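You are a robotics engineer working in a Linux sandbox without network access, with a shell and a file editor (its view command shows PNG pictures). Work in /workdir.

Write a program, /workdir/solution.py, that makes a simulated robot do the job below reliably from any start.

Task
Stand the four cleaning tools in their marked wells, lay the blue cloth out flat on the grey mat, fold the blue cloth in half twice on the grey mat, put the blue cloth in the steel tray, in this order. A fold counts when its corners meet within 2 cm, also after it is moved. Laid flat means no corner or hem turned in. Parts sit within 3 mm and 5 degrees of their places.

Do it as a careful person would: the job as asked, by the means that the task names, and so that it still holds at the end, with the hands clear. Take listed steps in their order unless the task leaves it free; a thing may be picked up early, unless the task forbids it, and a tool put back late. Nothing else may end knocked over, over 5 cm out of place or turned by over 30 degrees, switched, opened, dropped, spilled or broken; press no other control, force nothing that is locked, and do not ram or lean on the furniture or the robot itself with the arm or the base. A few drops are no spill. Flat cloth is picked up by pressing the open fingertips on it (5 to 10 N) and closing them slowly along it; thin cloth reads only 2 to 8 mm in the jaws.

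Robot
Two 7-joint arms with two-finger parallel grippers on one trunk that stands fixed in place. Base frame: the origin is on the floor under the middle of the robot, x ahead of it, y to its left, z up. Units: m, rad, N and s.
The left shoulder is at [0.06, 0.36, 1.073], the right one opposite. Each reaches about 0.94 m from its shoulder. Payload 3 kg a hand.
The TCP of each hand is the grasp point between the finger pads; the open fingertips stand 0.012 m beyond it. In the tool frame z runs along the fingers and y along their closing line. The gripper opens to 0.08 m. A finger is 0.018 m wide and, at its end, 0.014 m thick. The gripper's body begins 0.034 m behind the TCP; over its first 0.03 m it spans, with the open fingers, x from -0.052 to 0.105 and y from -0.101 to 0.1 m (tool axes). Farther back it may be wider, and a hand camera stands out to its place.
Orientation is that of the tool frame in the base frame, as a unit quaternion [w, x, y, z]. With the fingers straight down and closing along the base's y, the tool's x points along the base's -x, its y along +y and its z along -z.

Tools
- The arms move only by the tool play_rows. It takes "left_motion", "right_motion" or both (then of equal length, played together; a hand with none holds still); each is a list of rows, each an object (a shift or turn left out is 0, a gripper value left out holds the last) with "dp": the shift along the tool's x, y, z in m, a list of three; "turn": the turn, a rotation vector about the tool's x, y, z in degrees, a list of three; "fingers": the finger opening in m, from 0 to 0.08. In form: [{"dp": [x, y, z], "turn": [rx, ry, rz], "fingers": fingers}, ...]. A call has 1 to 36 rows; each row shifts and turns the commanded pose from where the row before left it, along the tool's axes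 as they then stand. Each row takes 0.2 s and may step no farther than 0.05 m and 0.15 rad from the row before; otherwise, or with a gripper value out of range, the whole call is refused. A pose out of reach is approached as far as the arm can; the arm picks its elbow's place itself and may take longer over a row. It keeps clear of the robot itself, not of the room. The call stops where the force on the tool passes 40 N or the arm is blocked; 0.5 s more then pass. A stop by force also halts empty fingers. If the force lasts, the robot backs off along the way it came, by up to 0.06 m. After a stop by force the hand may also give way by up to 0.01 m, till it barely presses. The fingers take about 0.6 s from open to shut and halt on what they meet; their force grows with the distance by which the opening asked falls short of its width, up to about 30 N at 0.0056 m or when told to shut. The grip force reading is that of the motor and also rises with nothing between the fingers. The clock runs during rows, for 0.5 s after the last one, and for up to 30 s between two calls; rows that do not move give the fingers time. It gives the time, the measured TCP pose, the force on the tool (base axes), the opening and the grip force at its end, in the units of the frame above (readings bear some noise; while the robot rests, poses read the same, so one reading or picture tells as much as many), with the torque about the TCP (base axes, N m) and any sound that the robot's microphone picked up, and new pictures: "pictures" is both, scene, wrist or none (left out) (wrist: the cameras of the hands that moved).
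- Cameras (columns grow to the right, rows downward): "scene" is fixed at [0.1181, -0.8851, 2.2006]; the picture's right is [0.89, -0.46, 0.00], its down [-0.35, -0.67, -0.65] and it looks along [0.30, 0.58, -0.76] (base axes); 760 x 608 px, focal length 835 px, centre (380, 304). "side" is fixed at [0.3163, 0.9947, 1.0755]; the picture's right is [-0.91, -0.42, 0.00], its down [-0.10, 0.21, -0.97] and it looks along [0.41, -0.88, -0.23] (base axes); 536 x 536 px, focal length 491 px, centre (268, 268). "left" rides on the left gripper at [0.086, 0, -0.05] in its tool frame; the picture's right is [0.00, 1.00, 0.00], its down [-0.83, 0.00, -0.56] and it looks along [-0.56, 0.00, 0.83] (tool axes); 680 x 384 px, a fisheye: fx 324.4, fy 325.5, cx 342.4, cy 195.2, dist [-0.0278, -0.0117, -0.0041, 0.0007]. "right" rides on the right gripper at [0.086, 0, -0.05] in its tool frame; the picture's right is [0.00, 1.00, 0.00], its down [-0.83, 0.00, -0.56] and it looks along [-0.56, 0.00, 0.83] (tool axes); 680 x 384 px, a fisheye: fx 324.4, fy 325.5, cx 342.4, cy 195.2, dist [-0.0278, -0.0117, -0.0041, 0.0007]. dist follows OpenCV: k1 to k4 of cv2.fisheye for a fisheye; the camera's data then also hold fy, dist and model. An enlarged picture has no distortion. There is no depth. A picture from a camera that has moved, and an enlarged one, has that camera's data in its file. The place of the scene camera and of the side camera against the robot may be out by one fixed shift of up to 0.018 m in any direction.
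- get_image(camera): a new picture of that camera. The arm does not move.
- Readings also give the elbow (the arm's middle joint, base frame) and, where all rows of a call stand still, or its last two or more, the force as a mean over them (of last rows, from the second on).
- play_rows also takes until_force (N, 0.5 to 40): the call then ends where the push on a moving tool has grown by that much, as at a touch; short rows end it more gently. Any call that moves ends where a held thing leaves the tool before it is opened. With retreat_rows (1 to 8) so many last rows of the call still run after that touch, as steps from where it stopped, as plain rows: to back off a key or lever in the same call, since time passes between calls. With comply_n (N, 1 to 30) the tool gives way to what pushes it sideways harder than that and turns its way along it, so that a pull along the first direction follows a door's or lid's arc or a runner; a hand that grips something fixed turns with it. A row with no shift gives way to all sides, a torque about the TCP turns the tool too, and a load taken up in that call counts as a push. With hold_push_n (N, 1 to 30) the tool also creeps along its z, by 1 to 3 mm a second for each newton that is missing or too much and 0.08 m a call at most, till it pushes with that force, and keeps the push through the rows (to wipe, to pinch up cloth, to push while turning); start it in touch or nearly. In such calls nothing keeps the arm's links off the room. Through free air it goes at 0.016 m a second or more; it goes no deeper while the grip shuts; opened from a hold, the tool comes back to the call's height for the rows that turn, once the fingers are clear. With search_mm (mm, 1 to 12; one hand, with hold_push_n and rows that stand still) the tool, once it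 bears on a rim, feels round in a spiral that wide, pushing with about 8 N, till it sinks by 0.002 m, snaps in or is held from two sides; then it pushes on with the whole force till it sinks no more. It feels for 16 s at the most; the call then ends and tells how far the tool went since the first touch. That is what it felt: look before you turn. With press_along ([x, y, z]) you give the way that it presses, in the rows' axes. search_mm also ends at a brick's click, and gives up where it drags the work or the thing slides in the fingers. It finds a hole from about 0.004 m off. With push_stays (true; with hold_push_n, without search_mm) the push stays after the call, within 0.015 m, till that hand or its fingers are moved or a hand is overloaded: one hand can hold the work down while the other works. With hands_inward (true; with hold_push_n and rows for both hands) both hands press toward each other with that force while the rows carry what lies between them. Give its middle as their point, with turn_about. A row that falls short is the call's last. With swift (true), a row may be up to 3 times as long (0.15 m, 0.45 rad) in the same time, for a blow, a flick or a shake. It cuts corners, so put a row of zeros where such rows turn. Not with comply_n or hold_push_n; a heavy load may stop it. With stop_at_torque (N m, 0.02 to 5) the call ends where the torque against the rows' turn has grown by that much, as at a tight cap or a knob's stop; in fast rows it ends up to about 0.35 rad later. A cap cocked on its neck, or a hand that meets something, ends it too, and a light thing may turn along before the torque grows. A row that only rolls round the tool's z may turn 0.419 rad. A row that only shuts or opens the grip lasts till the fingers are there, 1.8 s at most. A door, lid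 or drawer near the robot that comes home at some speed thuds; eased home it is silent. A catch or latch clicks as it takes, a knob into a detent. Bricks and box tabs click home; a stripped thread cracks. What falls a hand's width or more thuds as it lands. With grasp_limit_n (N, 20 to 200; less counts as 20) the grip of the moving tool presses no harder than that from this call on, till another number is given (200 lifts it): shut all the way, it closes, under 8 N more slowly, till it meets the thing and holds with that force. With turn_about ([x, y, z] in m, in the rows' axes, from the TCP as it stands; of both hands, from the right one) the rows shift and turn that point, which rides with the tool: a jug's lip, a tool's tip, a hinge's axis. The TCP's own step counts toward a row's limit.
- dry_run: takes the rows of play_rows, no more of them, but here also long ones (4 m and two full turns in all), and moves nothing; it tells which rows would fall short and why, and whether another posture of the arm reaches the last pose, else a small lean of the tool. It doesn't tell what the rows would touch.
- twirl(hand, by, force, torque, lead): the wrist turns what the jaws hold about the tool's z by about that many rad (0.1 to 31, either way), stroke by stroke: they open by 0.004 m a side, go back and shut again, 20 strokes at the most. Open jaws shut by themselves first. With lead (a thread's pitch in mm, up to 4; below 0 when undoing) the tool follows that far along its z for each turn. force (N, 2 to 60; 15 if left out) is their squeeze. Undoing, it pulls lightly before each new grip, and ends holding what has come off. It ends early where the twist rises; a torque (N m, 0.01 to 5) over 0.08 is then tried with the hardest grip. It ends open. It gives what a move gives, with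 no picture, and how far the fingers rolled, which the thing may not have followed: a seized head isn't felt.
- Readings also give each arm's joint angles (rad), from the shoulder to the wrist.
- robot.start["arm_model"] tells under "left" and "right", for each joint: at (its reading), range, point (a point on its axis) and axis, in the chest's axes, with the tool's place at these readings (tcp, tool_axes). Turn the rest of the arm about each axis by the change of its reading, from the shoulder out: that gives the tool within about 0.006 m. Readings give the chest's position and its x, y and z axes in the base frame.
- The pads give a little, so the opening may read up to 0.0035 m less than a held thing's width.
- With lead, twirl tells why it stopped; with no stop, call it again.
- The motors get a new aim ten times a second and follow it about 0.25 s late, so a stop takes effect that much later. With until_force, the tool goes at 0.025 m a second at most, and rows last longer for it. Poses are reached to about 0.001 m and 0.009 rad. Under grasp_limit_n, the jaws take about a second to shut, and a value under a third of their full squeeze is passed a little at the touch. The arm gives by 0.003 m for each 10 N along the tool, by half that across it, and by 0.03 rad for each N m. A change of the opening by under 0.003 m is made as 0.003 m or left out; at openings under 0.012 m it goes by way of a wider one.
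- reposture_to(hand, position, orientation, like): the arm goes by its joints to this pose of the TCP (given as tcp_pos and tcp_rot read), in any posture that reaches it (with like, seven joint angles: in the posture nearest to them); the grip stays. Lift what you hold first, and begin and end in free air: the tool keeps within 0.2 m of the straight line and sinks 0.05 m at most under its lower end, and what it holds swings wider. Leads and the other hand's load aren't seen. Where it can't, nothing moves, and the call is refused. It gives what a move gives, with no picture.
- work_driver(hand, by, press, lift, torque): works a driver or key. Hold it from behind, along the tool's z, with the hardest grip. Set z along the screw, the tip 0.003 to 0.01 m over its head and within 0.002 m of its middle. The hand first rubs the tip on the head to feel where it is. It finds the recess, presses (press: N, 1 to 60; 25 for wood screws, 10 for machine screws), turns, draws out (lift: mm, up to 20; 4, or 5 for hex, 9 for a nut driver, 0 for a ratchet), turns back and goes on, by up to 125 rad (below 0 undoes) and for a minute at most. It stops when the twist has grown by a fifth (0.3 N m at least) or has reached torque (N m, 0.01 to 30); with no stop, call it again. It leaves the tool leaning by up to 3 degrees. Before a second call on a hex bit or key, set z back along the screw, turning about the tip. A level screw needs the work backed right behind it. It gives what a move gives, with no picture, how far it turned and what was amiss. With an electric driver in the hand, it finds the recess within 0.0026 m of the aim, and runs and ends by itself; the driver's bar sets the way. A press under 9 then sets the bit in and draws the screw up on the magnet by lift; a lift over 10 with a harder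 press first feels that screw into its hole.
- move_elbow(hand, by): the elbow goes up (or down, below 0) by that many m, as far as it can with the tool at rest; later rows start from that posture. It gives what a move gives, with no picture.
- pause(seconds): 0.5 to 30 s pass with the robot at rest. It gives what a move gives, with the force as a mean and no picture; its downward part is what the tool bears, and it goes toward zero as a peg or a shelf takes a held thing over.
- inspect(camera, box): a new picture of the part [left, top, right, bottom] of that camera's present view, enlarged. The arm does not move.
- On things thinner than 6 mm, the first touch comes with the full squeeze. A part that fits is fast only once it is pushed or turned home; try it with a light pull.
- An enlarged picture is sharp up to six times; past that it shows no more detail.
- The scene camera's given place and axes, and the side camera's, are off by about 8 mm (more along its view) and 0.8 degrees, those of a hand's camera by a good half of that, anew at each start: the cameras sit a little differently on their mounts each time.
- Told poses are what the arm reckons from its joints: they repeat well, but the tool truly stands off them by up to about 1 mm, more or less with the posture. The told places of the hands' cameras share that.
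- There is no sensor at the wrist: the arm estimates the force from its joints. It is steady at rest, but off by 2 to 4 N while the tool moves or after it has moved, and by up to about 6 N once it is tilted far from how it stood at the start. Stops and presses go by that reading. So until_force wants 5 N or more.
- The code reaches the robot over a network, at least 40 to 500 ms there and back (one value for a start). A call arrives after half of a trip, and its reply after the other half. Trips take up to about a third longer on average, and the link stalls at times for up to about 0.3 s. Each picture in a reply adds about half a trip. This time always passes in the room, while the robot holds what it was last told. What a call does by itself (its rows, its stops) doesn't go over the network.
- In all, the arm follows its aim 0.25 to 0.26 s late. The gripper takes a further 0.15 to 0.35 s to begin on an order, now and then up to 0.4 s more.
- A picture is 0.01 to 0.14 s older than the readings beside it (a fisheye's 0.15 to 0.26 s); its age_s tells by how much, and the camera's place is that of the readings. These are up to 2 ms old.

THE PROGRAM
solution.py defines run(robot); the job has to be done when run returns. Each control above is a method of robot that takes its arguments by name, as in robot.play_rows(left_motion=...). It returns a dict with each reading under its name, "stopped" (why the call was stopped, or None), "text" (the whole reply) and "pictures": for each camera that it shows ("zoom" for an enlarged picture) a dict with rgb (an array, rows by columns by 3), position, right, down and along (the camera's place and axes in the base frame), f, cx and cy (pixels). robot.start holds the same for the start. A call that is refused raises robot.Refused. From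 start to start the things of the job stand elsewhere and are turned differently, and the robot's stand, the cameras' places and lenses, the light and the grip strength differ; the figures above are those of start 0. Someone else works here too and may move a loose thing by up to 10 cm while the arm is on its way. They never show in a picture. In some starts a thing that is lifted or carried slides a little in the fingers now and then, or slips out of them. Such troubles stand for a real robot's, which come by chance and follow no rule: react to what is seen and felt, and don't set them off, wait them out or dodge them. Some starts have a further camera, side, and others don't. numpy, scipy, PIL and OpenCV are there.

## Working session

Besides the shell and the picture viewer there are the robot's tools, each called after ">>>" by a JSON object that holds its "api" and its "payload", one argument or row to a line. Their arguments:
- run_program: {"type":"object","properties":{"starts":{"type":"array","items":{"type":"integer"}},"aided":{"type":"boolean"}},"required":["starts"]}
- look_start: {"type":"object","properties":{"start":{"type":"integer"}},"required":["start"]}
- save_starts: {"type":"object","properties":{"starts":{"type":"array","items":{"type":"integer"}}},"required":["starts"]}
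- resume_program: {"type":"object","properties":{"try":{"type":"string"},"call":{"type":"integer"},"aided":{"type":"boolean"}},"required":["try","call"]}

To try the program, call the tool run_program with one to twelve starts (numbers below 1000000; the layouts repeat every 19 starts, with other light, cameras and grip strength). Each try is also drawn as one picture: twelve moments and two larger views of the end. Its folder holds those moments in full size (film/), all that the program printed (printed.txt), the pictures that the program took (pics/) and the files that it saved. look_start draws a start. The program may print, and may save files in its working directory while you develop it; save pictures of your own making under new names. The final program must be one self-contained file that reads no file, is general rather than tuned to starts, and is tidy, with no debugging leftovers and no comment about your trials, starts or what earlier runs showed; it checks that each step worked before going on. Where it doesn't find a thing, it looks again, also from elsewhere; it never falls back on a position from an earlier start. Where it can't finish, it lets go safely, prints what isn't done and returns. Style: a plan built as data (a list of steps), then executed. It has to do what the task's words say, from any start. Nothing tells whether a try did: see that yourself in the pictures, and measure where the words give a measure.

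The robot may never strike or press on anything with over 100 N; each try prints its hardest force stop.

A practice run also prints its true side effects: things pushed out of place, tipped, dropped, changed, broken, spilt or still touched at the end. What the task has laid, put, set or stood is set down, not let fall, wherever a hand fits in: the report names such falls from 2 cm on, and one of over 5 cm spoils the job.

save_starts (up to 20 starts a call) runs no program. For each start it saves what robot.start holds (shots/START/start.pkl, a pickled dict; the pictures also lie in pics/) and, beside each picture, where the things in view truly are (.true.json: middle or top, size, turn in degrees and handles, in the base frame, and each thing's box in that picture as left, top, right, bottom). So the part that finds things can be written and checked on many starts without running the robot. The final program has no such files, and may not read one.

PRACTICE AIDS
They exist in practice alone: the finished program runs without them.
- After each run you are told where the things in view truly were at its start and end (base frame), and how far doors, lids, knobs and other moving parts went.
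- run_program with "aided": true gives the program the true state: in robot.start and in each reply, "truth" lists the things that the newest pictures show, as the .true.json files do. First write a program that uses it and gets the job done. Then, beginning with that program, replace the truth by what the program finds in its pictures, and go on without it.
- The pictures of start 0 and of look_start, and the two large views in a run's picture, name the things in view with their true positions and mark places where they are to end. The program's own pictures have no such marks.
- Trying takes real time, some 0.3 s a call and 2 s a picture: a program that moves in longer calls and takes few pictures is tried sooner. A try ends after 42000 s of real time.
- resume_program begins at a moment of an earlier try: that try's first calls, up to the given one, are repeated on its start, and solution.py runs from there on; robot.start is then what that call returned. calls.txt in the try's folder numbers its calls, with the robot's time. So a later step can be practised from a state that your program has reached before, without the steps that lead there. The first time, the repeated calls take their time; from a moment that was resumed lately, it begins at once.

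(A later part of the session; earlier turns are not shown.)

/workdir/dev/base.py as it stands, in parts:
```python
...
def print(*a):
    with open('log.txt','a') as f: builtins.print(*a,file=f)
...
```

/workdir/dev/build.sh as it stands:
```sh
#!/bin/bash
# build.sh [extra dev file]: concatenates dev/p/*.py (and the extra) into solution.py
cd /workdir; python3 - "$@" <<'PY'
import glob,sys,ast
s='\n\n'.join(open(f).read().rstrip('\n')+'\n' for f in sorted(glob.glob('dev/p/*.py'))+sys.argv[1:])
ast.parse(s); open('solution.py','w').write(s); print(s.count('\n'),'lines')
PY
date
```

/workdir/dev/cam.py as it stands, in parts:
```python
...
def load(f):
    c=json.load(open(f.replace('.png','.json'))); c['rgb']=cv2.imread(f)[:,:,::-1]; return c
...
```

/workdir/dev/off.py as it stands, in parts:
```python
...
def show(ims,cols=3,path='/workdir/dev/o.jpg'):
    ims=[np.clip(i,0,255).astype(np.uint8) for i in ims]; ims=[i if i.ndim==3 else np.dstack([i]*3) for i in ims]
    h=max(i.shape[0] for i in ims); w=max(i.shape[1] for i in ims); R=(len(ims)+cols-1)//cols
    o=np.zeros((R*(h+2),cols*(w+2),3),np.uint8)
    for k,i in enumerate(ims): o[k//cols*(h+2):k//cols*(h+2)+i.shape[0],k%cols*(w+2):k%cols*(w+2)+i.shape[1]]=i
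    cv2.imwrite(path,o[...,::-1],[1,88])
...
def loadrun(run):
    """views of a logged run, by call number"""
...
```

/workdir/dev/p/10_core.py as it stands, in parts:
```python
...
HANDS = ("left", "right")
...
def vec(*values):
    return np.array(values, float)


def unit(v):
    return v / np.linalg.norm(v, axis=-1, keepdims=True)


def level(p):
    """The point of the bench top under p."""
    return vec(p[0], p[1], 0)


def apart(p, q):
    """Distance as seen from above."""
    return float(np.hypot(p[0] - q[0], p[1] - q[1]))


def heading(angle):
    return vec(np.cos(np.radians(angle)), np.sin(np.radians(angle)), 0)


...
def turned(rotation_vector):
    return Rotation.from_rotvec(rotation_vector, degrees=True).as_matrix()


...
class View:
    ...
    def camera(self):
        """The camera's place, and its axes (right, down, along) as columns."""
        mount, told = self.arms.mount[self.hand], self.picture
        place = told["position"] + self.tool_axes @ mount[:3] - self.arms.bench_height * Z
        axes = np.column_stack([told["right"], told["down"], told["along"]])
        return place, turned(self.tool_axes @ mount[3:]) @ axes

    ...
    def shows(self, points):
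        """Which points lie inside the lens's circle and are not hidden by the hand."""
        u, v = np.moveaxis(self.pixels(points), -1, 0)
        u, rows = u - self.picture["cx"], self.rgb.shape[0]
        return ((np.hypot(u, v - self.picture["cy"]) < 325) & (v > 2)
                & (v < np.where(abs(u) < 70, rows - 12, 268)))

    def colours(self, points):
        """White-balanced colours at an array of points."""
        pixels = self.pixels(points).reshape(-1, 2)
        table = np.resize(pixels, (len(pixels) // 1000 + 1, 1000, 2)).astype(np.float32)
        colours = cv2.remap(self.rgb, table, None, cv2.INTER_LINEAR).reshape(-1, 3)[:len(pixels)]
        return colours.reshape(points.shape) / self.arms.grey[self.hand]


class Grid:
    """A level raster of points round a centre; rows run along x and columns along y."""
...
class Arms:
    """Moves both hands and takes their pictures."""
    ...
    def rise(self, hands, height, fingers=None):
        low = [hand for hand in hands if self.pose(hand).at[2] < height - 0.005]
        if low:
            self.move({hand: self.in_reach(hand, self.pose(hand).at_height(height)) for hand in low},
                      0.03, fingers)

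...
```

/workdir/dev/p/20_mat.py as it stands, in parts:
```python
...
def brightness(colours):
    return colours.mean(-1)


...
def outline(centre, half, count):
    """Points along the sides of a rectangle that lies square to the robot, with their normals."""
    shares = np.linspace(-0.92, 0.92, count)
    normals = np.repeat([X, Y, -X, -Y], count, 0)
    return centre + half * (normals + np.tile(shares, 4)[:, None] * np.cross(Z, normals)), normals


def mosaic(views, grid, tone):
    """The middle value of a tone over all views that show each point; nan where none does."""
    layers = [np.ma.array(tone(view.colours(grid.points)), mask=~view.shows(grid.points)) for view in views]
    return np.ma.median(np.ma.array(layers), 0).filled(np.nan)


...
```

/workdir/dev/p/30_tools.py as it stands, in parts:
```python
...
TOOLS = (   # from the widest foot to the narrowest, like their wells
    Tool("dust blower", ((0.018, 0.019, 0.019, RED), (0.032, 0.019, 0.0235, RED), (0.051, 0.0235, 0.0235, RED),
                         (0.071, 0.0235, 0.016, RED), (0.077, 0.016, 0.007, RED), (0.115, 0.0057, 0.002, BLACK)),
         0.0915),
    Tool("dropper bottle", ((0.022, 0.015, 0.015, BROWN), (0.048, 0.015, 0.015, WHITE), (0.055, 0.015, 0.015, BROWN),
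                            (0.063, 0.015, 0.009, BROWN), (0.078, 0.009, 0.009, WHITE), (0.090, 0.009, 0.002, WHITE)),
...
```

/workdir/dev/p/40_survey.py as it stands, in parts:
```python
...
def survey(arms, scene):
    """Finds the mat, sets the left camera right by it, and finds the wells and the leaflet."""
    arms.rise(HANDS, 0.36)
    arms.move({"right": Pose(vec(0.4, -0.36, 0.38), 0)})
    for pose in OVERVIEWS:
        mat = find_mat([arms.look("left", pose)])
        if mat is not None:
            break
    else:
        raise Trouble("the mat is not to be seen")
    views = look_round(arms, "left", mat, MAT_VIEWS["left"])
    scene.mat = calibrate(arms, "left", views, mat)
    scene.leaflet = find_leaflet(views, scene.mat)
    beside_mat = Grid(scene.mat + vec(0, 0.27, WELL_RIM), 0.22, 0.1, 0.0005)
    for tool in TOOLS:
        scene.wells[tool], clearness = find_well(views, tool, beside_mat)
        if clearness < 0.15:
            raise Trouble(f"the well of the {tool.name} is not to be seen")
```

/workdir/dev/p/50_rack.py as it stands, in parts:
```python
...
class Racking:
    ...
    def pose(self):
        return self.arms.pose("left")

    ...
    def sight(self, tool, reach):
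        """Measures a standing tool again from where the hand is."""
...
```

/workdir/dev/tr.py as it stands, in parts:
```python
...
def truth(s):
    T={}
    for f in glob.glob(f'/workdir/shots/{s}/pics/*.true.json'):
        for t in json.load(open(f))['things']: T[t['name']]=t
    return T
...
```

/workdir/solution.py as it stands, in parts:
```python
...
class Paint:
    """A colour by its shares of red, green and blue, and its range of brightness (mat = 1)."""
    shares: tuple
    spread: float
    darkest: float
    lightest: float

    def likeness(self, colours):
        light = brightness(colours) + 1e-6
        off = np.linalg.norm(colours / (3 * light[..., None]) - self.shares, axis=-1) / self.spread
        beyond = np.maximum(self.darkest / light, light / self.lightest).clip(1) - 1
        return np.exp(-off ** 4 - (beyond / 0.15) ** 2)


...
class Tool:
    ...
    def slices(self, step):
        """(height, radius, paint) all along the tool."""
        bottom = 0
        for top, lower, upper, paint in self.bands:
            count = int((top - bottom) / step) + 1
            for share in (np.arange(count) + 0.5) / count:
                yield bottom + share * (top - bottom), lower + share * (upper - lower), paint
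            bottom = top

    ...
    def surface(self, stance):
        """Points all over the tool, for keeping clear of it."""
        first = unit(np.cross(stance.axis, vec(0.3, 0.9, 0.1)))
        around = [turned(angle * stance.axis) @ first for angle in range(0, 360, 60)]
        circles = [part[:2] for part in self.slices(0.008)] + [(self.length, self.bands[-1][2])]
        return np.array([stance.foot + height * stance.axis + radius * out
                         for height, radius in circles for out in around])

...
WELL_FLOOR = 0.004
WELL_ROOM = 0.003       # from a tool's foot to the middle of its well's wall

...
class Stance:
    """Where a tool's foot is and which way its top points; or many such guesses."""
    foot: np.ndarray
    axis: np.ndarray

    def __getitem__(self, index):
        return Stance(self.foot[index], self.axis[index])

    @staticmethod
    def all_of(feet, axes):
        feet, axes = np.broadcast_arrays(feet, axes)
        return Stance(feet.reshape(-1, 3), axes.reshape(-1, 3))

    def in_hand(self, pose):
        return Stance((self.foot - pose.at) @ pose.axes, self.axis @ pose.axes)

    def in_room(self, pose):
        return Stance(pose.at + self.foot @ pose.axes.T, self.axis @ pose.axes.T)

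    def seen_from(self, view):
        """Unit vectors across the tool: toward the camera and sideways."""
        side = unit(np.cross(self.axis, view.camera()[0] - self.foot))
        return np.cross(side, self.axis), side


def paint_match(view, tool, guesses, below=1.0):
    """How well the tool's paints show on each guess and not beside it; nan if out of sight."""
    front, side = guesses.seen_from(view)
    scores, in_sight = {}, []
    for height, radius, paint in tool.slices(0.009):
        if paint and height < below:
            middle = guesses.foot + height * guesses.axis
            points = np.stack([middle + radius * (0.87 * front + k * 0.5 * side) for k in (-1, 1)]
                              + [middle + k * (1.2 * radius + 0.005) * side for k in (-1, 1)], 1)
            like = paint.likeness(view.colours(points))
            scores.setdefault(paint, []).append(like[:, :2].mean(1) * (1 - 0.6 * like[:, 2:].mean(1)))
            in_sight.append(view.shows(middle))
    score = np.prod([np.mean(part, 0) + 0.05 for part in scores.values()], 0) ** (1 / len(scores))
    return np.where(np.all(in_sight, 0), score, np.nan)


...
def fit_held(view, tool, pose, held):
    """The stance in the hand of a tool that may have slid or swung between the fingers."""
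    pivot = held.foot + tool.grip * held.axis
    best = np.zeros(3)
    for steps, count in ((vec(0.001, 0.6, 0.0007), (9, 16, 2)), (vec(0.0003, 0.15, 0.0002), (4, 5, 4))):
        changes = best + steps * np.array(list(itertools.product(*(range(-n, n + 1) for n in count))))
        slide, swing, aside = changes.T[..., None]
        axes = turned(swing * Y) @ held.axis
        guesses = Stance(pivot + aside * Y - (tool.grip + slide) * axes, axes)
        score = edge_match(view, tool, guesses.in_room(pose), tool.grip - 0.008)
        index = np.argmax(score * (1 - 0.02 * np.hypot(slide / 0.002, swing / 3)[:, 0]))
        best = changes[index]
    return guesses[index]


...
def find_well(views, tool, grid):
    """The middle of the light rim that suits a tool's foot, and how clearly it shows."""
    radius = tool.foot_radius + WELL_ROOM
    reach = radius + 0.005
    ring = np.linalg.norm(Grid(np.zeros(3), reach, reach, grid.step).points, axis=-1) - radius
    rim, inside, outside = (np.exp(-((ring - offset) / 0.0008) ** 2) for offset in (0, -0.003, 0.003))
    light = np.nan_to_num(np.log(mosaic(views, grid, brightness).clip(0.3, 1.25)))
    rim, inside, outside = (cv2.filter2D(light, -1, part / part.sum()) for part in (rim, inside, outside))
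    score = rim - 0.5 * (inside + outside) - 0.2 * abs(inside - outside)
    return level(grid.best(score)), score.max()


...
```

View /workdir/dev/o.jpg

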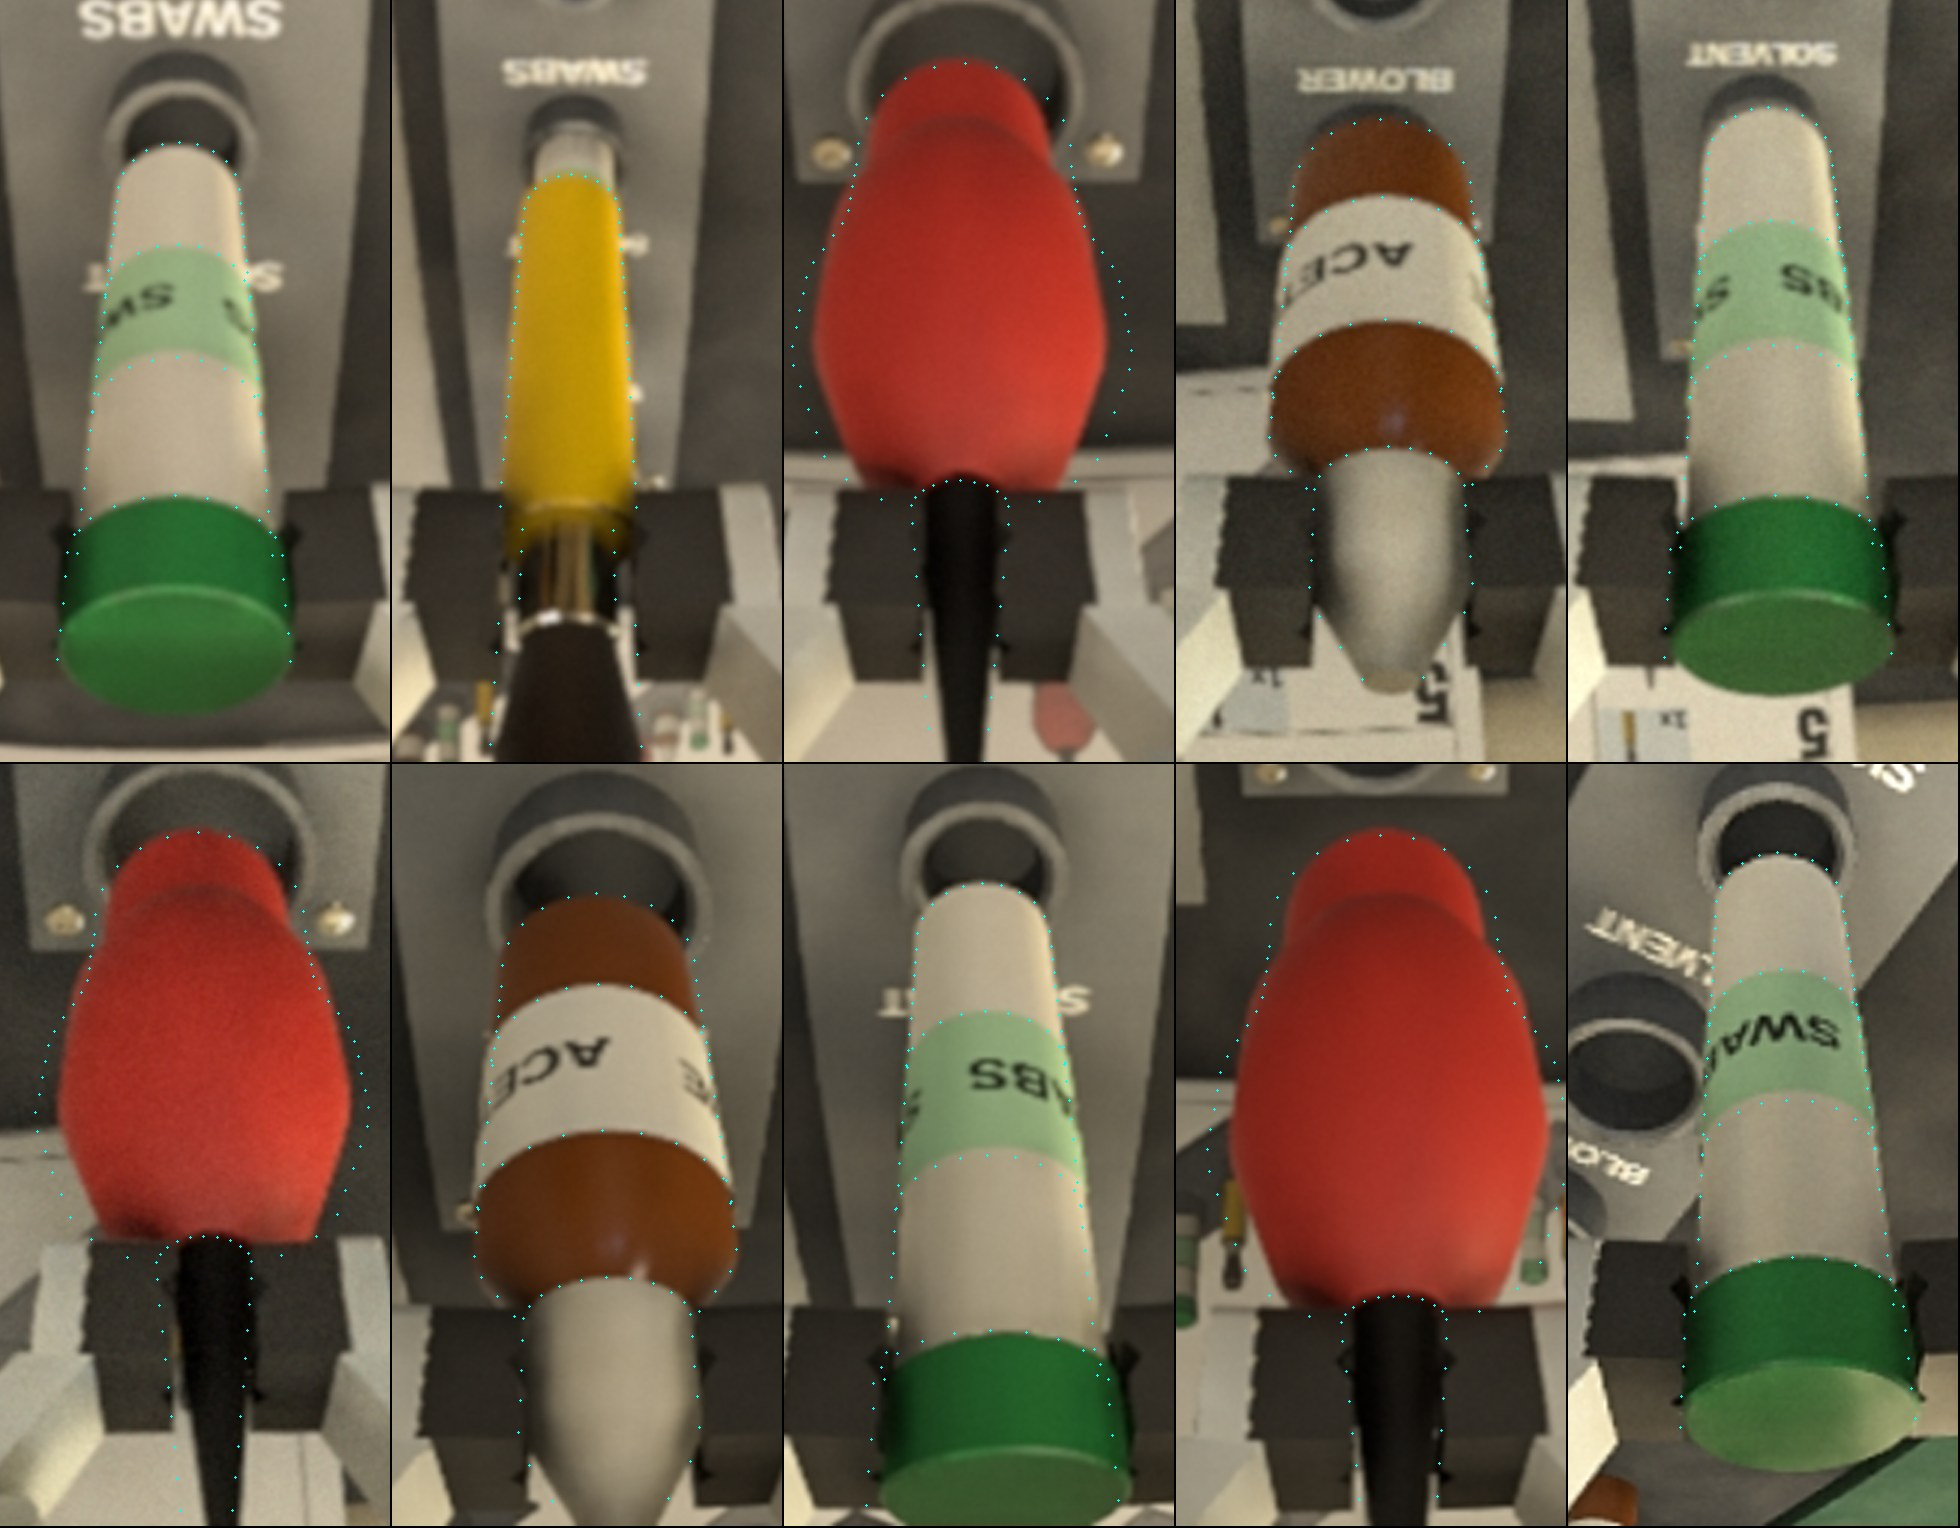

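```bash
cd /workdir && cat > dev/x_prof.py <<'E'
import pickle
def run(robot):
    T={t['name']:t for t in robot.start['truth']}; out={}; a=Arms(robot); a.rise(HANDS,.4)
    r=robot.inspect(camera='left',box=[280,130,400,250]); print({k:(v if k!='rgb' else v.shape) for k,v in r['pictures']['zoom'].items()},list(r['pictures']),list(r)[:30])
    if 'side' not in robot.start['pictures']: return
    p=robot.start['pictures']['side']
    for t in TOOLS:
        if t.name not in T: continue
        d=np.array(T[t.name]['centre'])-p['position']; z=d@p['along']; u=p['cx']+p['f']*(d@p['right'])/z; v=p['cy']+p['f']*(d@p['down'])/z; h=p['f']*.085/z
        try: out[t.name]=(robot.inspect(camera='side',box=[int(u-h),int(v-h),int(u+h),int(v+h)])['pictures']['zoom'],T[t.name])
        except robot.Refused as e: print(e)
    pickle.dump(out,open('z.pkl','wb'))
E
dev/build.sh dev/x_prof.py; python3 - <<'E'
import pickle
for s in range(19):
    p=pickle.load(open(f'/workdir/shots/{s}/start.pkl','rb'))['pictures']
    if 'side' in p: print(s,p['side']['position'].round(2),p['side']['along'].round(2),end=' ; ')
E
```

```text
837 lines
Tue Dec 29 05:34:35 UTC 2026
0 [0.32 0.99 1.08] [ 0.4  -0.88 -0.23] ; 1 [ 0.45 -1.09  1.33] [ 0.15  0.92 -0.36] ; 2 [ 0.16 -0.78  1.26] [ 0.51  0.76 -0.41] ; 3 [ 0.36 -0.82  1.07] [ 0.37  0.91 -0.22] ; 4 [0.03 0.71 1.05] [ 0.74 -0.65 -0.19] ; 5 [ 0.17 -0.81  1.14] [ 0.39  0.87 -0.3 ] ; 6 [ 0.26 -1.12  1.41] [ 0.34  0.85 -0.4 ] ; 7 [0.15 0.79 1.2 ] [ 0.48 -0.79 -0.38] ; 8 [ 0.18 -0.82  1.19] [ 0.43  0.83 -0.35] ; 9 [0.22 1.34 1.28] [ 0.34 -0.88 -0.33] ; 10 [ 0.55 -0.86  1.25] [ 0.15  0.89 -0.44] ; 11 [0.5  0.99 1.07] [ 0.07 -0.97 -0.24] ; 12 [ 0.29 -0.82  1.18] [ 0.29  0.89 -0.35] ; 13 [0.06 1.4  1.19] [ 0.41 -0.89 -0.2 ] ; 14 [ 0.23 -1.11  1.11] [ 0.33  0.93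 -0.19] ; 15 [-0.23  0.88  1.42] [ 0.7  -0.58 -0.42] ; 16 [0.02 0.68 1.13] [ 0.74 -0.61 -0.29] ; 17 [0.13 0.86 1.11] [ 0.54 -0.79 -0.28] ; 18 [0.11 0.76 1.29] [ 0.47 -0.75 -0.46] ; 
```

>>> {"api": "run_program", "payload": {
  "starts": [0],
  "aided": true
}}

```text
start 0: the program ran to its end; ended at 3 s after 6 calls; force stops 0; side effects: none; picture: runs/031_start0/film.png
truly, at the start (base frame, m): dust blower middle [0.562, 0.526, 0.797], turned 94.0 degrees; dropper bottle middle [0.863, 0.533, 0.785], turned 16.0 degrees; swab tube middle [0.635, 0.5, 0.789], turned -106.0 degrees; lens brush middle [0.76, 0.489, 0.791], turned -67.0 degrees; blue cloth middle [0.635, -0.203, 0.746], its own corners [[0.568, -0.313, 0.741], [0.723, -0.351, 0.741], [0.626, -0.121, 0.749], [0.561, -0.05, 0.741]], 51% lying open; grey mat top [0.718, 0.165, 0.742], turned -90.0 degrees; steel tray top [0.863, -0.16, 0.744], turned -90.0 degrees
truly, at the end (base frame, m): dust blower middle [0.562, 0.526, 0.797], turned 94.0 degrees; dropper bottle middle [0.863, 0.533, 0.785], turned 16.0 degrees; swab tube middle [0.635, 0.5, 0.789], turned -106.0 degrees; lens brush middle [0.76, 0.489, 0.791], turned -67.0 degrees; blue cloth middle [0.635, -0.203, 0.746], its own corners [[0.568, -0.313, 0.741], [0.723, -0.351, 0.741], [0.626, -0.121, 0.749], [0.561, -0.05, 0.741]], 51% lying open; grey mat top [0.718, 0.165, 0.742], turned -90.0 degrees; steel tray top [0.863, -0.16, 0.744], turned -90.0 degrees
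{'position': array([0.432 , 0.3701, 1.1904]), 'right': array([1.1e-03, 1.0e+00, 9.0e-04]), 'down': array([ 0.8263, -0.0014,  0.5632]), 'along': array([ 5.632e-01,  2.000e-04, -8.263e-01]), 'f': 1788.5, 'cx': 353.8, 'cy': 369.8, 'age_s': 0.22, 'rgb': (680, 680, 3)} ['zoom'] ['stopped', 'text', '5.51 times; it has an f, cx and cy of its own', 'truth', 'pictures']
-6 is not a number from 0 to 536
```

```bash
cd /workdir && python3 - <<'E'
exec(open('/workdir/dev/off.py').read())
Zs=pickle.load(open('runs/031_start0/z.pkl','rb')); ims=[]
for name,(p,t) in Zs.items():
    f=level(t['centre'])+.74*Z; fr=unit(level(p['position']-f)); sd=np.cross(Z,fr)
    hh,uu=np.mgrid[.14:-.03:-.00016,-.045:.045:.00016]; P=f+hh[...,None]*Z+uu[...,None]*sd; d=P-p['position']; z=d@p['along']
    im=cv2.remap(np.asarray(p['rgb']),(p['cx']+p['f']*(d@p['right'])/z).astype('f4'),(p['cy']+p['f']*(d@p['down'])/z).astype('f4'),cv2.INTER_CUBIC); ims.append(im)
    c=p['position']-f; print(name,'elev',np.degrees(np.arctan2(c[2]-.05,np.hypot(*c[:2]))),np.linalg.norm(c))
show(ims,4)
E
```

```text
dust blower elev 28.346767023812102 0.626584734892257
swab tube elev 25.880613164785245 0.6773906037139871
lens brush elev 22.995059035629545 0.7517728579830479
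```

View /workdir/dev/o.jpg

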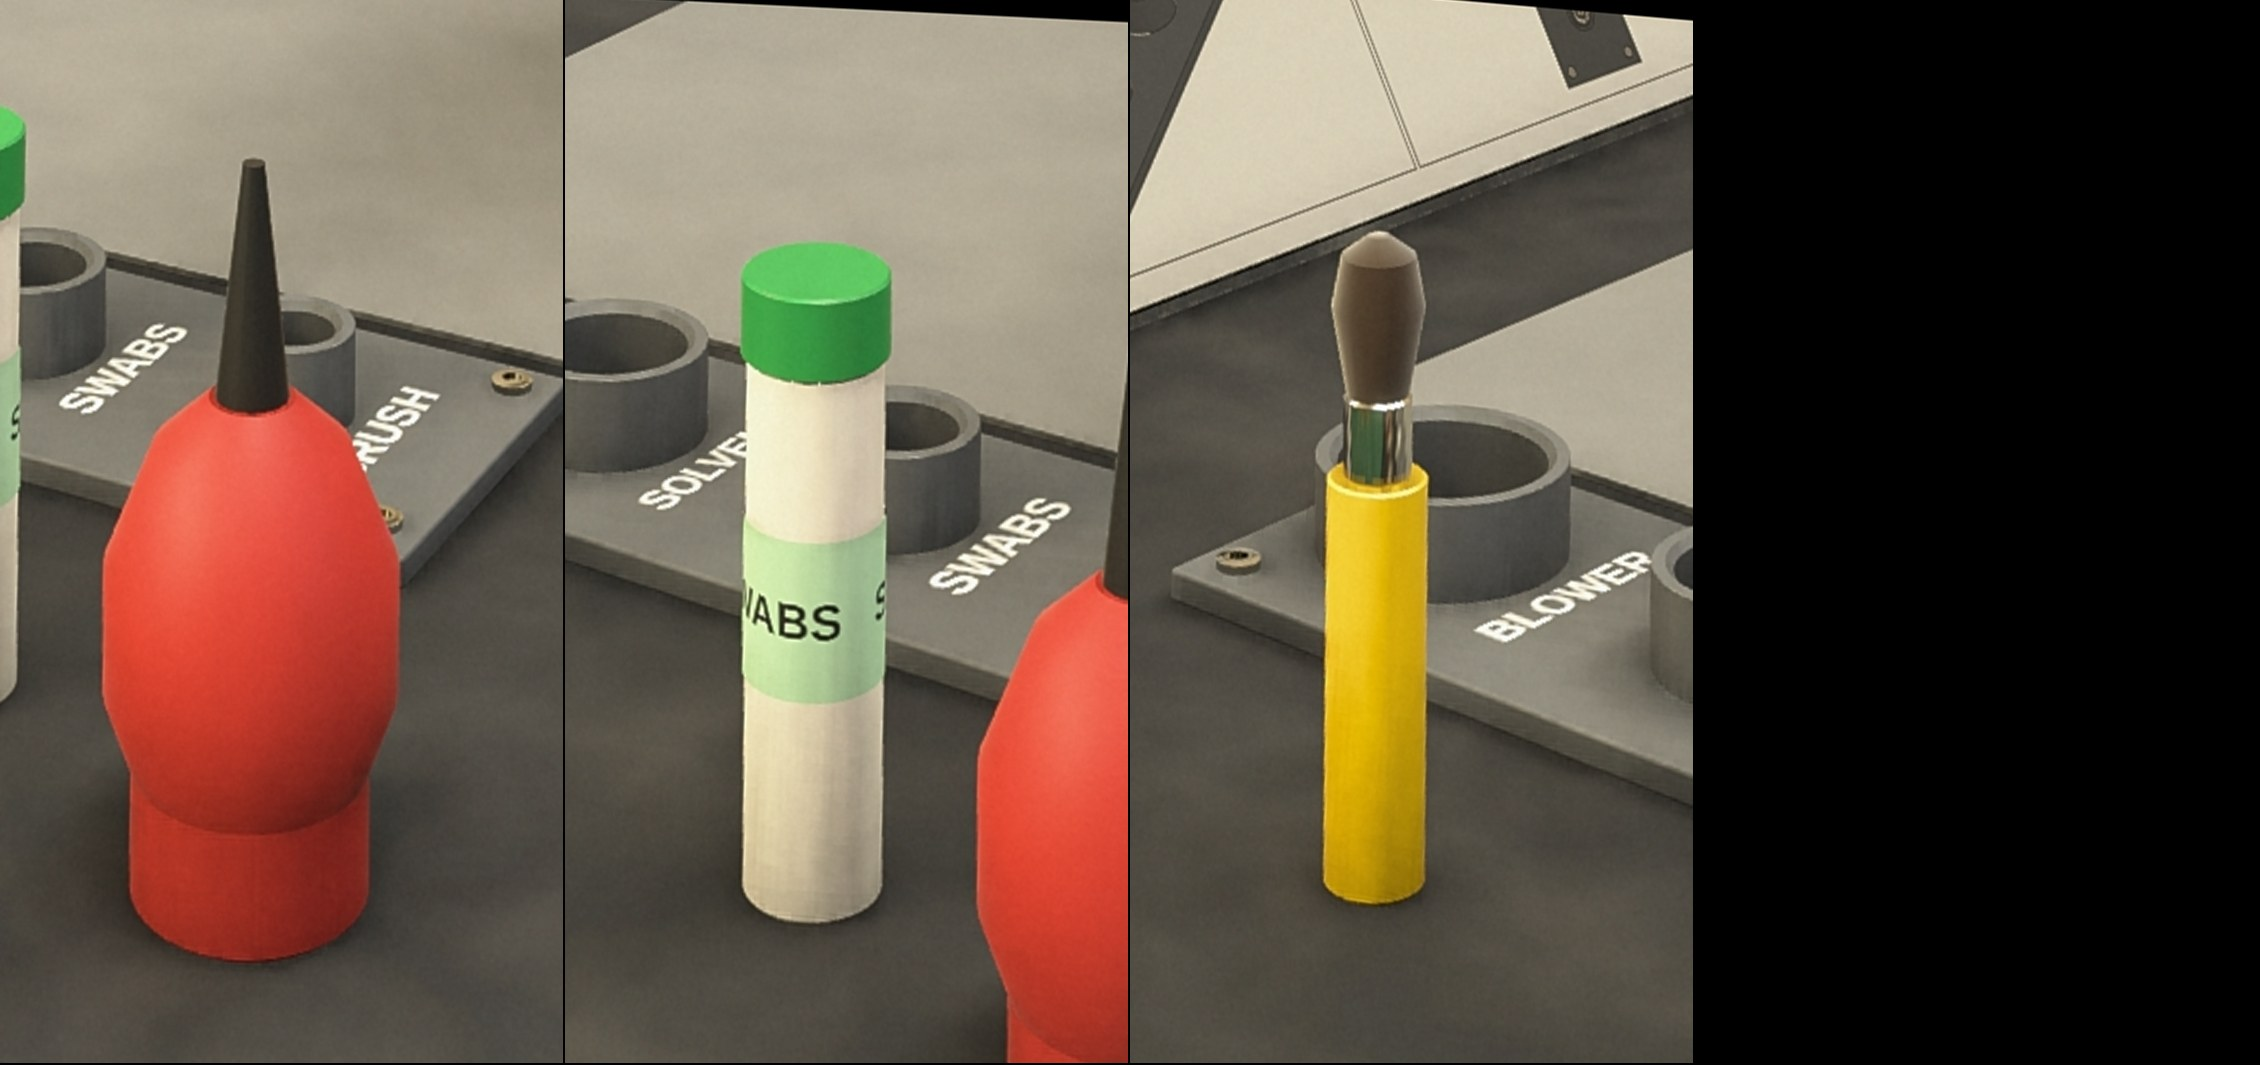

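```bash
cd /workdir && cat > dev/p/30_tools.py <<'E'
# ---------------------------------------------------------------------------- finding tools and wells

@dataclass(frozen=True)
class Paint:
    """A colour by its shares of red, green and blue, and its range of brightness (mat = 1)."""
    shares: tuple
    spread: float
    darkest: float
    lightest: float

    def likeness(self, colours):
        light = brightness(colours) + 1e-6
        off = np.linalg.norm(colours / (3 * light[..., None]) - self.shares, axis=-1) / self.spread
        beyond = np.maximum(self.darkest / light, light / self.lightest).clip(1, 9) - 1
        return np.exp(-off ** 4 - (beyond / 0.15) ** 2)


RED = Paint((0.64, 0.20, 0.16), 0.11, 0.18, 1.0)
BROWN = Paint((0.56, 0.31, 0.13), 0.10, 0.12, 0.6)
YELLOW = Paint((0.51, 0.42, 0.07), 0.12, 0.28, 1.3)
GREEN = Paint((0.22, 0.51, 0.27), 0.09, 0.22, 1.1)
MINT = Paint((0.31, 0.37, 0.32), 0.035, 0.55, 1.5)
WHITE = Paint((0.345, 0.335, 0.32), 0.04, 0.62, 2.5)
BLACK = Paint((0.37, 0.33, 0.30), 0.12, 0.01, 0.25)


@dataclass(frozen=True)
class Tool:
    """A round tool, as bands from its foot up: (top height, lower radius, upper radius, paint)."""
    name: str
    grip: float         # the height at which the fingers take it
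    bands: tuple

    @property
    def length(self):
        return self.bands[-1][0]

    @property
    def foot_radius(self):
        return self.bands[0][1]

    def slices(self, step):
        """(height, radius, paint) all along the tool."""
        bottom = 0
        for top, lower, upper, paint in self.bands:
            count = int((top - bottom) / step) + 1
            for share in (np.arange(count) + 0.5) / count:
                yield bottom + share * (top - bottom), lower + share * (upper - lower), paint
            bottom = top

    def rings(self):
        """(height, radius, paint) of the circles at which a paint begins."""
        yield 0, self.foot_radius, self.bands[0][3]
        for below, above in zip(self.bands, self.bands[1:]):
            if above[3] not in (None, below[3]):
                yield below[0], above[1], above[3]

    def radius_above(self, height):
        return max(radius for at, radius, _ in self.slices(0.002) if at > height)

    def surface(self, stance):
        """Points all over the tool, for keeping clear of it."""
        first = unit(np.cross(stance.axis, vec(0.3, 0.9, 0.3)))
        around = turned(np.outer(range(0, 360, 60), stance.axis)) @ first
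        circles = [part[:2] for part in self.slices(0.008)] + [(self.length, self.bands[-1][2])]
        return np.concatenate([stance.foot + height * stance.axis + radius * around for height, radius in circles])


TOOLS = (
    Tool("dust blower", 0.0925, (
        (0.020, 0.019, 0.019, RED), (0.034, 0.019, 0.0235, RED), (0.052, 0.0235, 0.0235, RED),
        (0.070, 0.0235, 0.016, RED), (0.078, 0.016, 0.007, RED), (0.115, 0.0057, 0.002, BLACK))),
    Tool("dropper bottle", 0.077, (
        (0.0225, 0.015, 0.015, BROWN), (0.0485, 0.0153, 0.0153, WHITE), (0.055, 0.015, 0.015, BROWN),
        (0.063, 0.015, 0.009, BROWN), (0.078, 0.009, 0.009, WHITE), (0.090, 0.009, 0.003, WHITE))),
    Tool("swab tube", 0.090, (
        (0.0345, 0.011, 0.011, WHITE), (0.060, 0.0113, 0.0113, MINT), (0.0855, 0.011, 0.011, WHITE),
        (0.098, 0.012, 0.012, GREEN))),
    Tool("lens brush", 0.0725, (
        (0.064, 0.008, 0.008, YELLOW), (0.077, 0.0054, 0.0054, None), (0.092, 0.005, 0.0075, None),
        (0.103, 0.0075, 0.004, None))),
)
WELL_RIM = 0.024
WELL_FLOOR = 0.006
WELL_ROOM = 0.003       # from a tool's foot to the middle of its well's wall
WHOLE = (0, 1)          # the range of heights on a tool that takes in all of it


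@dataclass(frozen=True)
class Stance:
    """Where a tool's foot is and which way its top points; or many such guesses."""
    foot: np.ndarray
    axis: np.ndarray

    def __getitem__(self, index):
        return Stance(self.foot[index], self.axis[index])

    @staticmethod
    def all_of(feet, axes):
        feet, axes = np.broadcast_arrays(feet, axes)
        return Stance(feet.reshape(-1, 3), axes.reshape(-1, 3))

    def shifted(self, reach, step):
        return Stance.all_of(Grid(self.foot, reach, reach, step).points, self.axis)

    def in_hand(self, pose):
        return Stance((self.foot - pose.at) @ pose.axes, self.axis @ pose.axes)

    def in_room(self, pose):
        return Stance(pose.at + self.foot @ pose.axes.T, self.axis @ pose.axes.T)

    def seen_from(self, view):
        """Unit vectors across the tool: toward the camera and sideways."""
        side = unit(np.cross(self.axis, view.camera()[0] - self.foot))
        return np.cross(side, self.axis), side


def paint_match(view, tool, guesses, heights=WHOLE):
    """How well the tool's paints show on each guess and not beside it; nan if out of sight."""
    front, side = guesses.seen_from(view)
    scores, in_sight = {}, []
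    for height, radius, paint in tool.slices(0.009):
        if paint and heights[0] <= height < heights[1]:
            middle = guesses.foot + height * guesses.axis
            points = np.stack([middle + radius * (0.87 * front + k * 0.5 * side) for k in (-1, 1)]
                              + [middle + k * (1.2 * radius + 0.005) * side for k in (-1, 1)], 1)
            like = paint.likeness(view.colours(points))
            scores.setdefault(paint, []).append(like[:, :2].mean(1) * (1 - 0.6 * like[:, 2:].mean(1)))
            in_sight.append(view.shows(middle))
    score = np.prod([np.mean(part, 0) + 0.05 for part in scores.values()], 0) ** (1 / len(scores))
    return np.where(np.all(in_sight, 0), score, np.nan)


def edge_match(view, tool, guesses, heights=WHOLE):
    """How sharply the tool's paints end at each guess's outline."""
    front, side = guesses.seen_from(view)
    edges = [(height, k * radius * side, k * guesses.axis, paint)
             for height, radius, paint in tool.slices(0.007) if paint for k in (-1, 1)]
    for height, radius, paint in tool.rings():
        for angle in np.radians(np.linspace(-60, 60, 11)):
            outward = np.cos(angle) * front + np.sin(angle) * side
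            edges.append((height, radius * outward, np.cross(guesses.axis, outward), paint))
    edges = [edge for edge in edges if heights[0] <= edge[0] < heights[1]]
    points = np.stack([guesses.foot + height * guesses.axis + out for height, out, *_ in edges], 1)
    inward = np.cross(view.camera()[0] - points, np.stack([edge[2] for edge in edges], 1))
    deep, inner, outer = (view.colours(points + angle * inward) for angle in (0.009, 0.0025, -0.0025))
    like = np.stack([edge[3].likeness(deep[:, k]) for k, edge in enumerate(edges)], 1)
    change = np.linalg.norm(outer - deep, axis=-1) - np.linalg.norm(inner - deep, axis=-1)
    return ((0.2 + like) * np.tanh(change / 0.3) * view.shows(points)).mean(1)


def best_match(views, tool, guesses, heights=WHOLE):
    """The guess whose paints fit best, and how well; the worst of three or more views is excused."""
    scores = np.sort([paint_match(view, tool, guesses, heights) for view in views], 0)
    count = np.isfinite(scores).sum(0)
    scores[0, count > 2] = np.nan
    score = np.nansum(scores, 0) / np.maximum(count - (count > 2), min(2, len(views)))
    return guesses[np.argmax(score)], score.max()


def fit_level(views, tool, stance, heights=WHOLE):
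    """Shifts a stance a little, without raising or turning it, onto the tool's outline."""
    for reach in (0.0036, 0.0009):
        guesses = stance.shifted(reach, reach / 6)
        stance = guesses[np.argmax(sum(edge_match(view, tool, guesses, heights) for view in views))]
    return stance


def fit_freely(views, tool, stance):
    """Moves both ends of a stance onto the tool, first by its paints and then by its outline."""
    chance = np.random.default_rng(0)
    for spread in np.geomspace(0.006, 0.0004, 14):
        ends = np.array([stance.foot, stance.foot + tool.length * stance.axis])
        ends = ends + spread * (chance.normal(size=(400, 1, 3)) + chance.normal(size=(400, 2, 3))) / 2
        guesses = Stance(ends[:, 0], unit(ends[:, 1] - ends[:, 0]))
        score = np.nansum([paint_match(view, tool, guesses) for view in views], 0)
        stance = guesses[np.argmax(score + sum(edge_match(view, tool, guesses) for view in views))]
    return stance


def fit_held(view, tool, pose, held):
    """The stance in the hand of a tool that may have slid or swung between the fingers.
    It is taken to be unchanged unless another stance fits clearly better."""
    height = -held.foot @ held.axis
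    pivot, best, scores = held.foot + height * held.axis, np.zeros(3), []
    for steps, counts in (((0.0005, 0.4, 0.0005), (2, 2, 3)), ((0.001, 0.7, 0.0007), (18, 20, 2)),
                          ((0.0003, 0.15, 0.0002), (4, 5, 4))):
        changes = best + steps * np.array(list(itertools.product(*(range(-n, n + 1) for n in counts))))
        slide, swing, aside = changes.T[..., None]
        axes = turned(swing * Y) @ held.axis
        guesses = Stance(pivot + aside * Y - (height + slide) * axes, axes)
        score = edge_match(view, tool, guesses.in_room(pose), (0, tool.grip - 0.005))
        best = changes[np.argmax(score)]
        scores.append(score.max())
    return Stance(guesses.foot[np.argmax(score)] - best[2] * Y, axes[np.argmax(score)]) \
        if scores[-1] > 1.2 * scores[0] else held


def find_tool(views, tool, grid, lying):
    """A tool's stance, upright or on its side, and how well it shows."""
    if lying:
        height = tool.radius_above(0) * Z
        near = [view for view in views if view.shows(grid.points).any()]
        like = mosaic(near, grid, max((band[3] for band in tool.bands if band[3]), key=lambda paint: np.ptp(paint.shares)).likeness)
        places = grid.points[cv2.dilate(np.nan_to_num(like), np.ones((23, 23))) > 0.3]
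        axes = np.array([heading(angle) for angle in range(0, 360, 10)])[:, None]
        guesses = Stance.all_of(places + height - tool.length / 2 * axes, axes)
    else:
        guesses = Stance.all_of(grid.points, Z)
    if not len(guesses.foot):
        return None, 0
    stance, score = best_match(views, tool, guesses)
    clear = [view for view in views if paint_match(view, tool, stance[None])[0] > 0.3]
    if not clear:
        return None, 0
    stance = (fit_freely if lying else fit_level)(clear, tool, stance)
    return stance, max(score, best_match(views, tool, stance[None])[1])


def find_well(views, tool, centre, reach, step, half=np.zeros(3)):
    """The middle of the light rim that suits a tool's foot, and how clearly it shows.
    Given a direction, only the half of the rim on that side is used."""
    radius = tool.foot_radius + WELL_ROOM
    size = radius + 0.005
    grid = Grid(level(centre) + WELL_RIM * Z, reach[0] + size, reach[1] + size, step)
    around = Grid(np.zeros(3), size, size, step).points
    ring = np.linalg.norm(around, axis=-1) - radius
    parts = [np.exp(-((ring - offset) / 0.0008) ** 2) * (around @ half >= 0) for offset in (0, -0.003, 0.003)]
    light = np.nan_to_num(np.log(mosaic(views, grid, brightness).clip(0.3, 1.25)))
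    rim, inside, outside = (cv2.filter2D(light, -1, part / part.sum()) for part in parts)
    score = rim - 0.5 * (inside + outside) - 0.2 * abs(inside - outside)
    score[(abs(grid.points - centre)[..., :2] > reach).any(-1)] = -1
    return level(grid.best(score)), score.max()
E
python3 - <<'E'
p='/workdir/dev/p/40_survey.py'; s=open(p).read()
s=s.replace('''    beside_mat = Grid(scene.mat + vec(0, 0.27, WELL_RIM), 0.22, 0.1, 0.0005)
''','').replace("find_well(views, tool, beside_mat)","find_well(views, tool, scene.mat + 0.26 * Y, (0.18, 0.07), 0.0005)")
open(p,'w').write(s)
E
cat > dev/t6.py <<'E'
exec(open('/workdir/dev/off.py').read())
import re,time
NAME={t.name:t for t in TOOLS}
for run in sys.argv[1:]:
    V=loadrun(run); held=None; cnt=0
    for l in open(f'runs/{run}/log.txt'):
        m=re.match(r'\[(\d+) \d+s\] take \((.*?), .*-> S\(\[(.*?)\] \[(.*?)\]',l)
        if m: tool=NAME[m[2]]; held=Stance(np.array(m[3].split(),float),unit(np.array(m[4].split(),float))); cnt=0; print(run,tool.name)
        m=re.match(r'\[(\d+) \d+s\] look_at_held',l)
        if m and cnt<4:
            cnt+=1; v=V[int(m[1])]; t=time.time(); h=fit_held(v,tool,v.pose,held); tr=v.truth[tool.name]; r=h.in_room(v.pose)
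            r2=fit_level([v],tool,r,(0,.03)); x=''
            W=level(v.truth['grey mat']['top'])+vec(dict(zip(TOOLS,(.108,.034,-.034,-.096)))[tool],.23,0)
            if apart(W,r.foot)<.006 and r.foot[2]<.06:
                w,c=find_well([v],tool,W,(.003,.003),.0002,level(v.camera()[0]-W)); x=f'well-true {np.round((w-W)[:2]*1e3,1)} c{c:.2f} foot-well {np.round((r2.foot-w)[:2]*1e3,1)} true centre-well {np.round((tr["centre"]-W)[:2]*1e3)} axis {np.round(r.axis[:2]*50,1)}'
            print('   ',m[1],np.round((h.foot-held.foot)*1e3,1),'level',np.round(((r2.foot-r.foot)@v.tool_axes)[:2]*1e3,1),'h%.3f'%r.foot[2],x,round(time.time()-t,1))
E
python3 dev/t6.py 030_start{0,1,5,12,18}
```

```text
030_start0 swab tube
    31 [0. 0. 0.] level [1.  0.2] h0.045  0.5
    33 [0. 0. 0.] level [0.4 0.1] h0.045 well-true [0.  1.2] c0.54 foot-well [-0.3 -0.6] true centre-well [-1.  0.] axis [-0.3  0.2] 0.4
030_start0 lens brush
    48 [0. 0. 0.] level [-0.2 -0.6] h0.135  0.2
    50 [0. 0. 0.] level [-0.4  0.6] h0.135  0.2
030_start0 dust blower
    65 [0. 0. 0.] level [-1.  -0.5] h0.045  0.3
    67 [0. 0. 0.] level [-1.2 -0.4] h0.046 well-true [0.2 1.2] c0.48 foot-well [ 0.6 -1.4] true centre-well [-1.  0.] axis [ 0. -0.] 0.4
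    71 [0. 0. 0.] level [-0.2 -0.7] h0.043  0.3
    75 [0. 0. 0.] level [ 1.2 -2.5] h0.045  0.3
030_start1 dropper bottle
    31 [0. 0. 0.] level [0.6 0.4] h0.135  0.4
    33 [0. 0. 0.] level [0.4 0.2] h0.136  0.4
030_start1 swab tube
    48 [0. 0. 0.] level [-0.8 -0.6] h0.134  0.4
    50 [0. 0. 0.] level [-0.6 -0.6] h0.135  0.4
    54 [0. 0. 0.] level [1.2 0.6] h0.043 well-true [-1.2  0. ] c0.52 foot-well [-0.7 -0.7] true centre-well [ 0. -1.] axis [ 0.2 -0.1] 0.4
030_start1 dust blower
    69 [0. 0. 0.] level [-1.8 -0.3] h0.046  0.3
    71 [0. 0. 0.] level [-2.  -0.1] h0.045 well-true [-1.2 -0.4] c0.49 foot-well [ 1.  -0.1] true centre-well [-1.  0.] axis [ 0.2 -0. ] 0.4
    75 [0. 0. 0.] level [-1.8  0.4] h0.043  0.3
    79 [0. 0. 0.] level [-0.7 -0.3] h0.046  0.3
030_start5 dropper bottle
    31 [0. 0. 0.] level [ 0.6 -0.5] h0.045  0.4
    33 [0. 0. 0.] level [ 0.6 -0.6] h0.044 well-true [0.4 1. ] c0.57 foot-well [-0.4 -1.3] true centre-well [-1. -1.] axis [-0.2 -0. ] 0.5
030_start5 swab tube
    48 [0. 0. 0.] level [-0.3 -0.4] h0.045  0.3
    50 [0. 0. 0.] level [-0.8 -0.3] h0.045 well-true [0.6 1. ] c0.60 foot-well [ 0.4 -0.3] true centre-well [ 0. -0.] axis [ 0.2 -0.1] 0.4
030_start5 dust blower
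    65 [0. 0. 0.] level [-0.3  0.8] h0.135  0.3
    67 [0. 0. 0.] level [-0.3  1.2] h0.135  0.3
    71 [0. 0. 0.] level [-0.   1.2] h0.045  0.3
    75 [0. 0. 0.] level [0.7 0.6] h0.043 well-true [0.  0.8] c0.49 foot-well [4.2 2.4] true centre-well [1. 2.] axis [-1.7 -0. ] 0.4
030_start12 swab tube
    31 [0. 0. 0.] level [0.5 0.6] h0.045  0.4
    33 [0. 0. 0.] level [0.9 0.9] h0.045 well-true [-0.2  0.8] c0.68 foot-well [-0.4 -0.3] true centre-well [-1. -0.] axis [0.1 0.2] 0.4
    37 [0. 0. 0.] level [0.3 0.9] h0.043 well-true [-0.2  0.8] c0.65 foot-well [0.4 0.5] true centre-well [-1. -0.] axis [-0.7 -0.4] 0.4
    41 [0. 0. 0.] level [1.5 1. ] h0.044 well-true [0.  0.4] c0.71 foot-well [1.4 0.9] true centre-well [ 1. -0.] axis [-0.6 -0.2] 0.4
030_start18 dropper bottle
    31 [0. 0. 0.] level [ 1.2 -0.9] h0.135  0.4
    33 [0. 0. 0.] level [ 0.9 -0.9] h0.135  0.4
030_start18 swab tube
    48 [0. 0. 0.] level [-0.7 -1.4] h0.045  0.3
    50 [0. 0. 0.] level [-0.7 -1. ] h0.045 well-true [ 0.  -0.2] c0.54 foot-well [ 1.  -1.5] true centre-well [ 1. -1.] axis [0.  0.1] 0.4
030_start18 lens brush
    65 [0. 0. 0.] level [-0.9  1. ] h0.045  0.2
    67 [0. 0. 0.] level [-0.8  0.9] h0.045 well-true [ 0.4 -0.2] c0.58 foot-well [1.3 0.6] true centre-well [ 1. -0.] axis [0.1 0.3] 0.2
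    71 [0. 0. 0.] level [ 1.  -0.3] h0.052  0.2
030_start18 dust blower
    86 [0. 0. 0.] level [-1.1  1.6] h0.045  0.3
    88 [0. 0. 0.] level [-1.2  0.1] h0.045 well-true [ 0.4 -0.2] c0.42 foot-well [ 0.5 -1. ] true centre-well [-1. -1.] axis [-0.   0.2] 0.4
```

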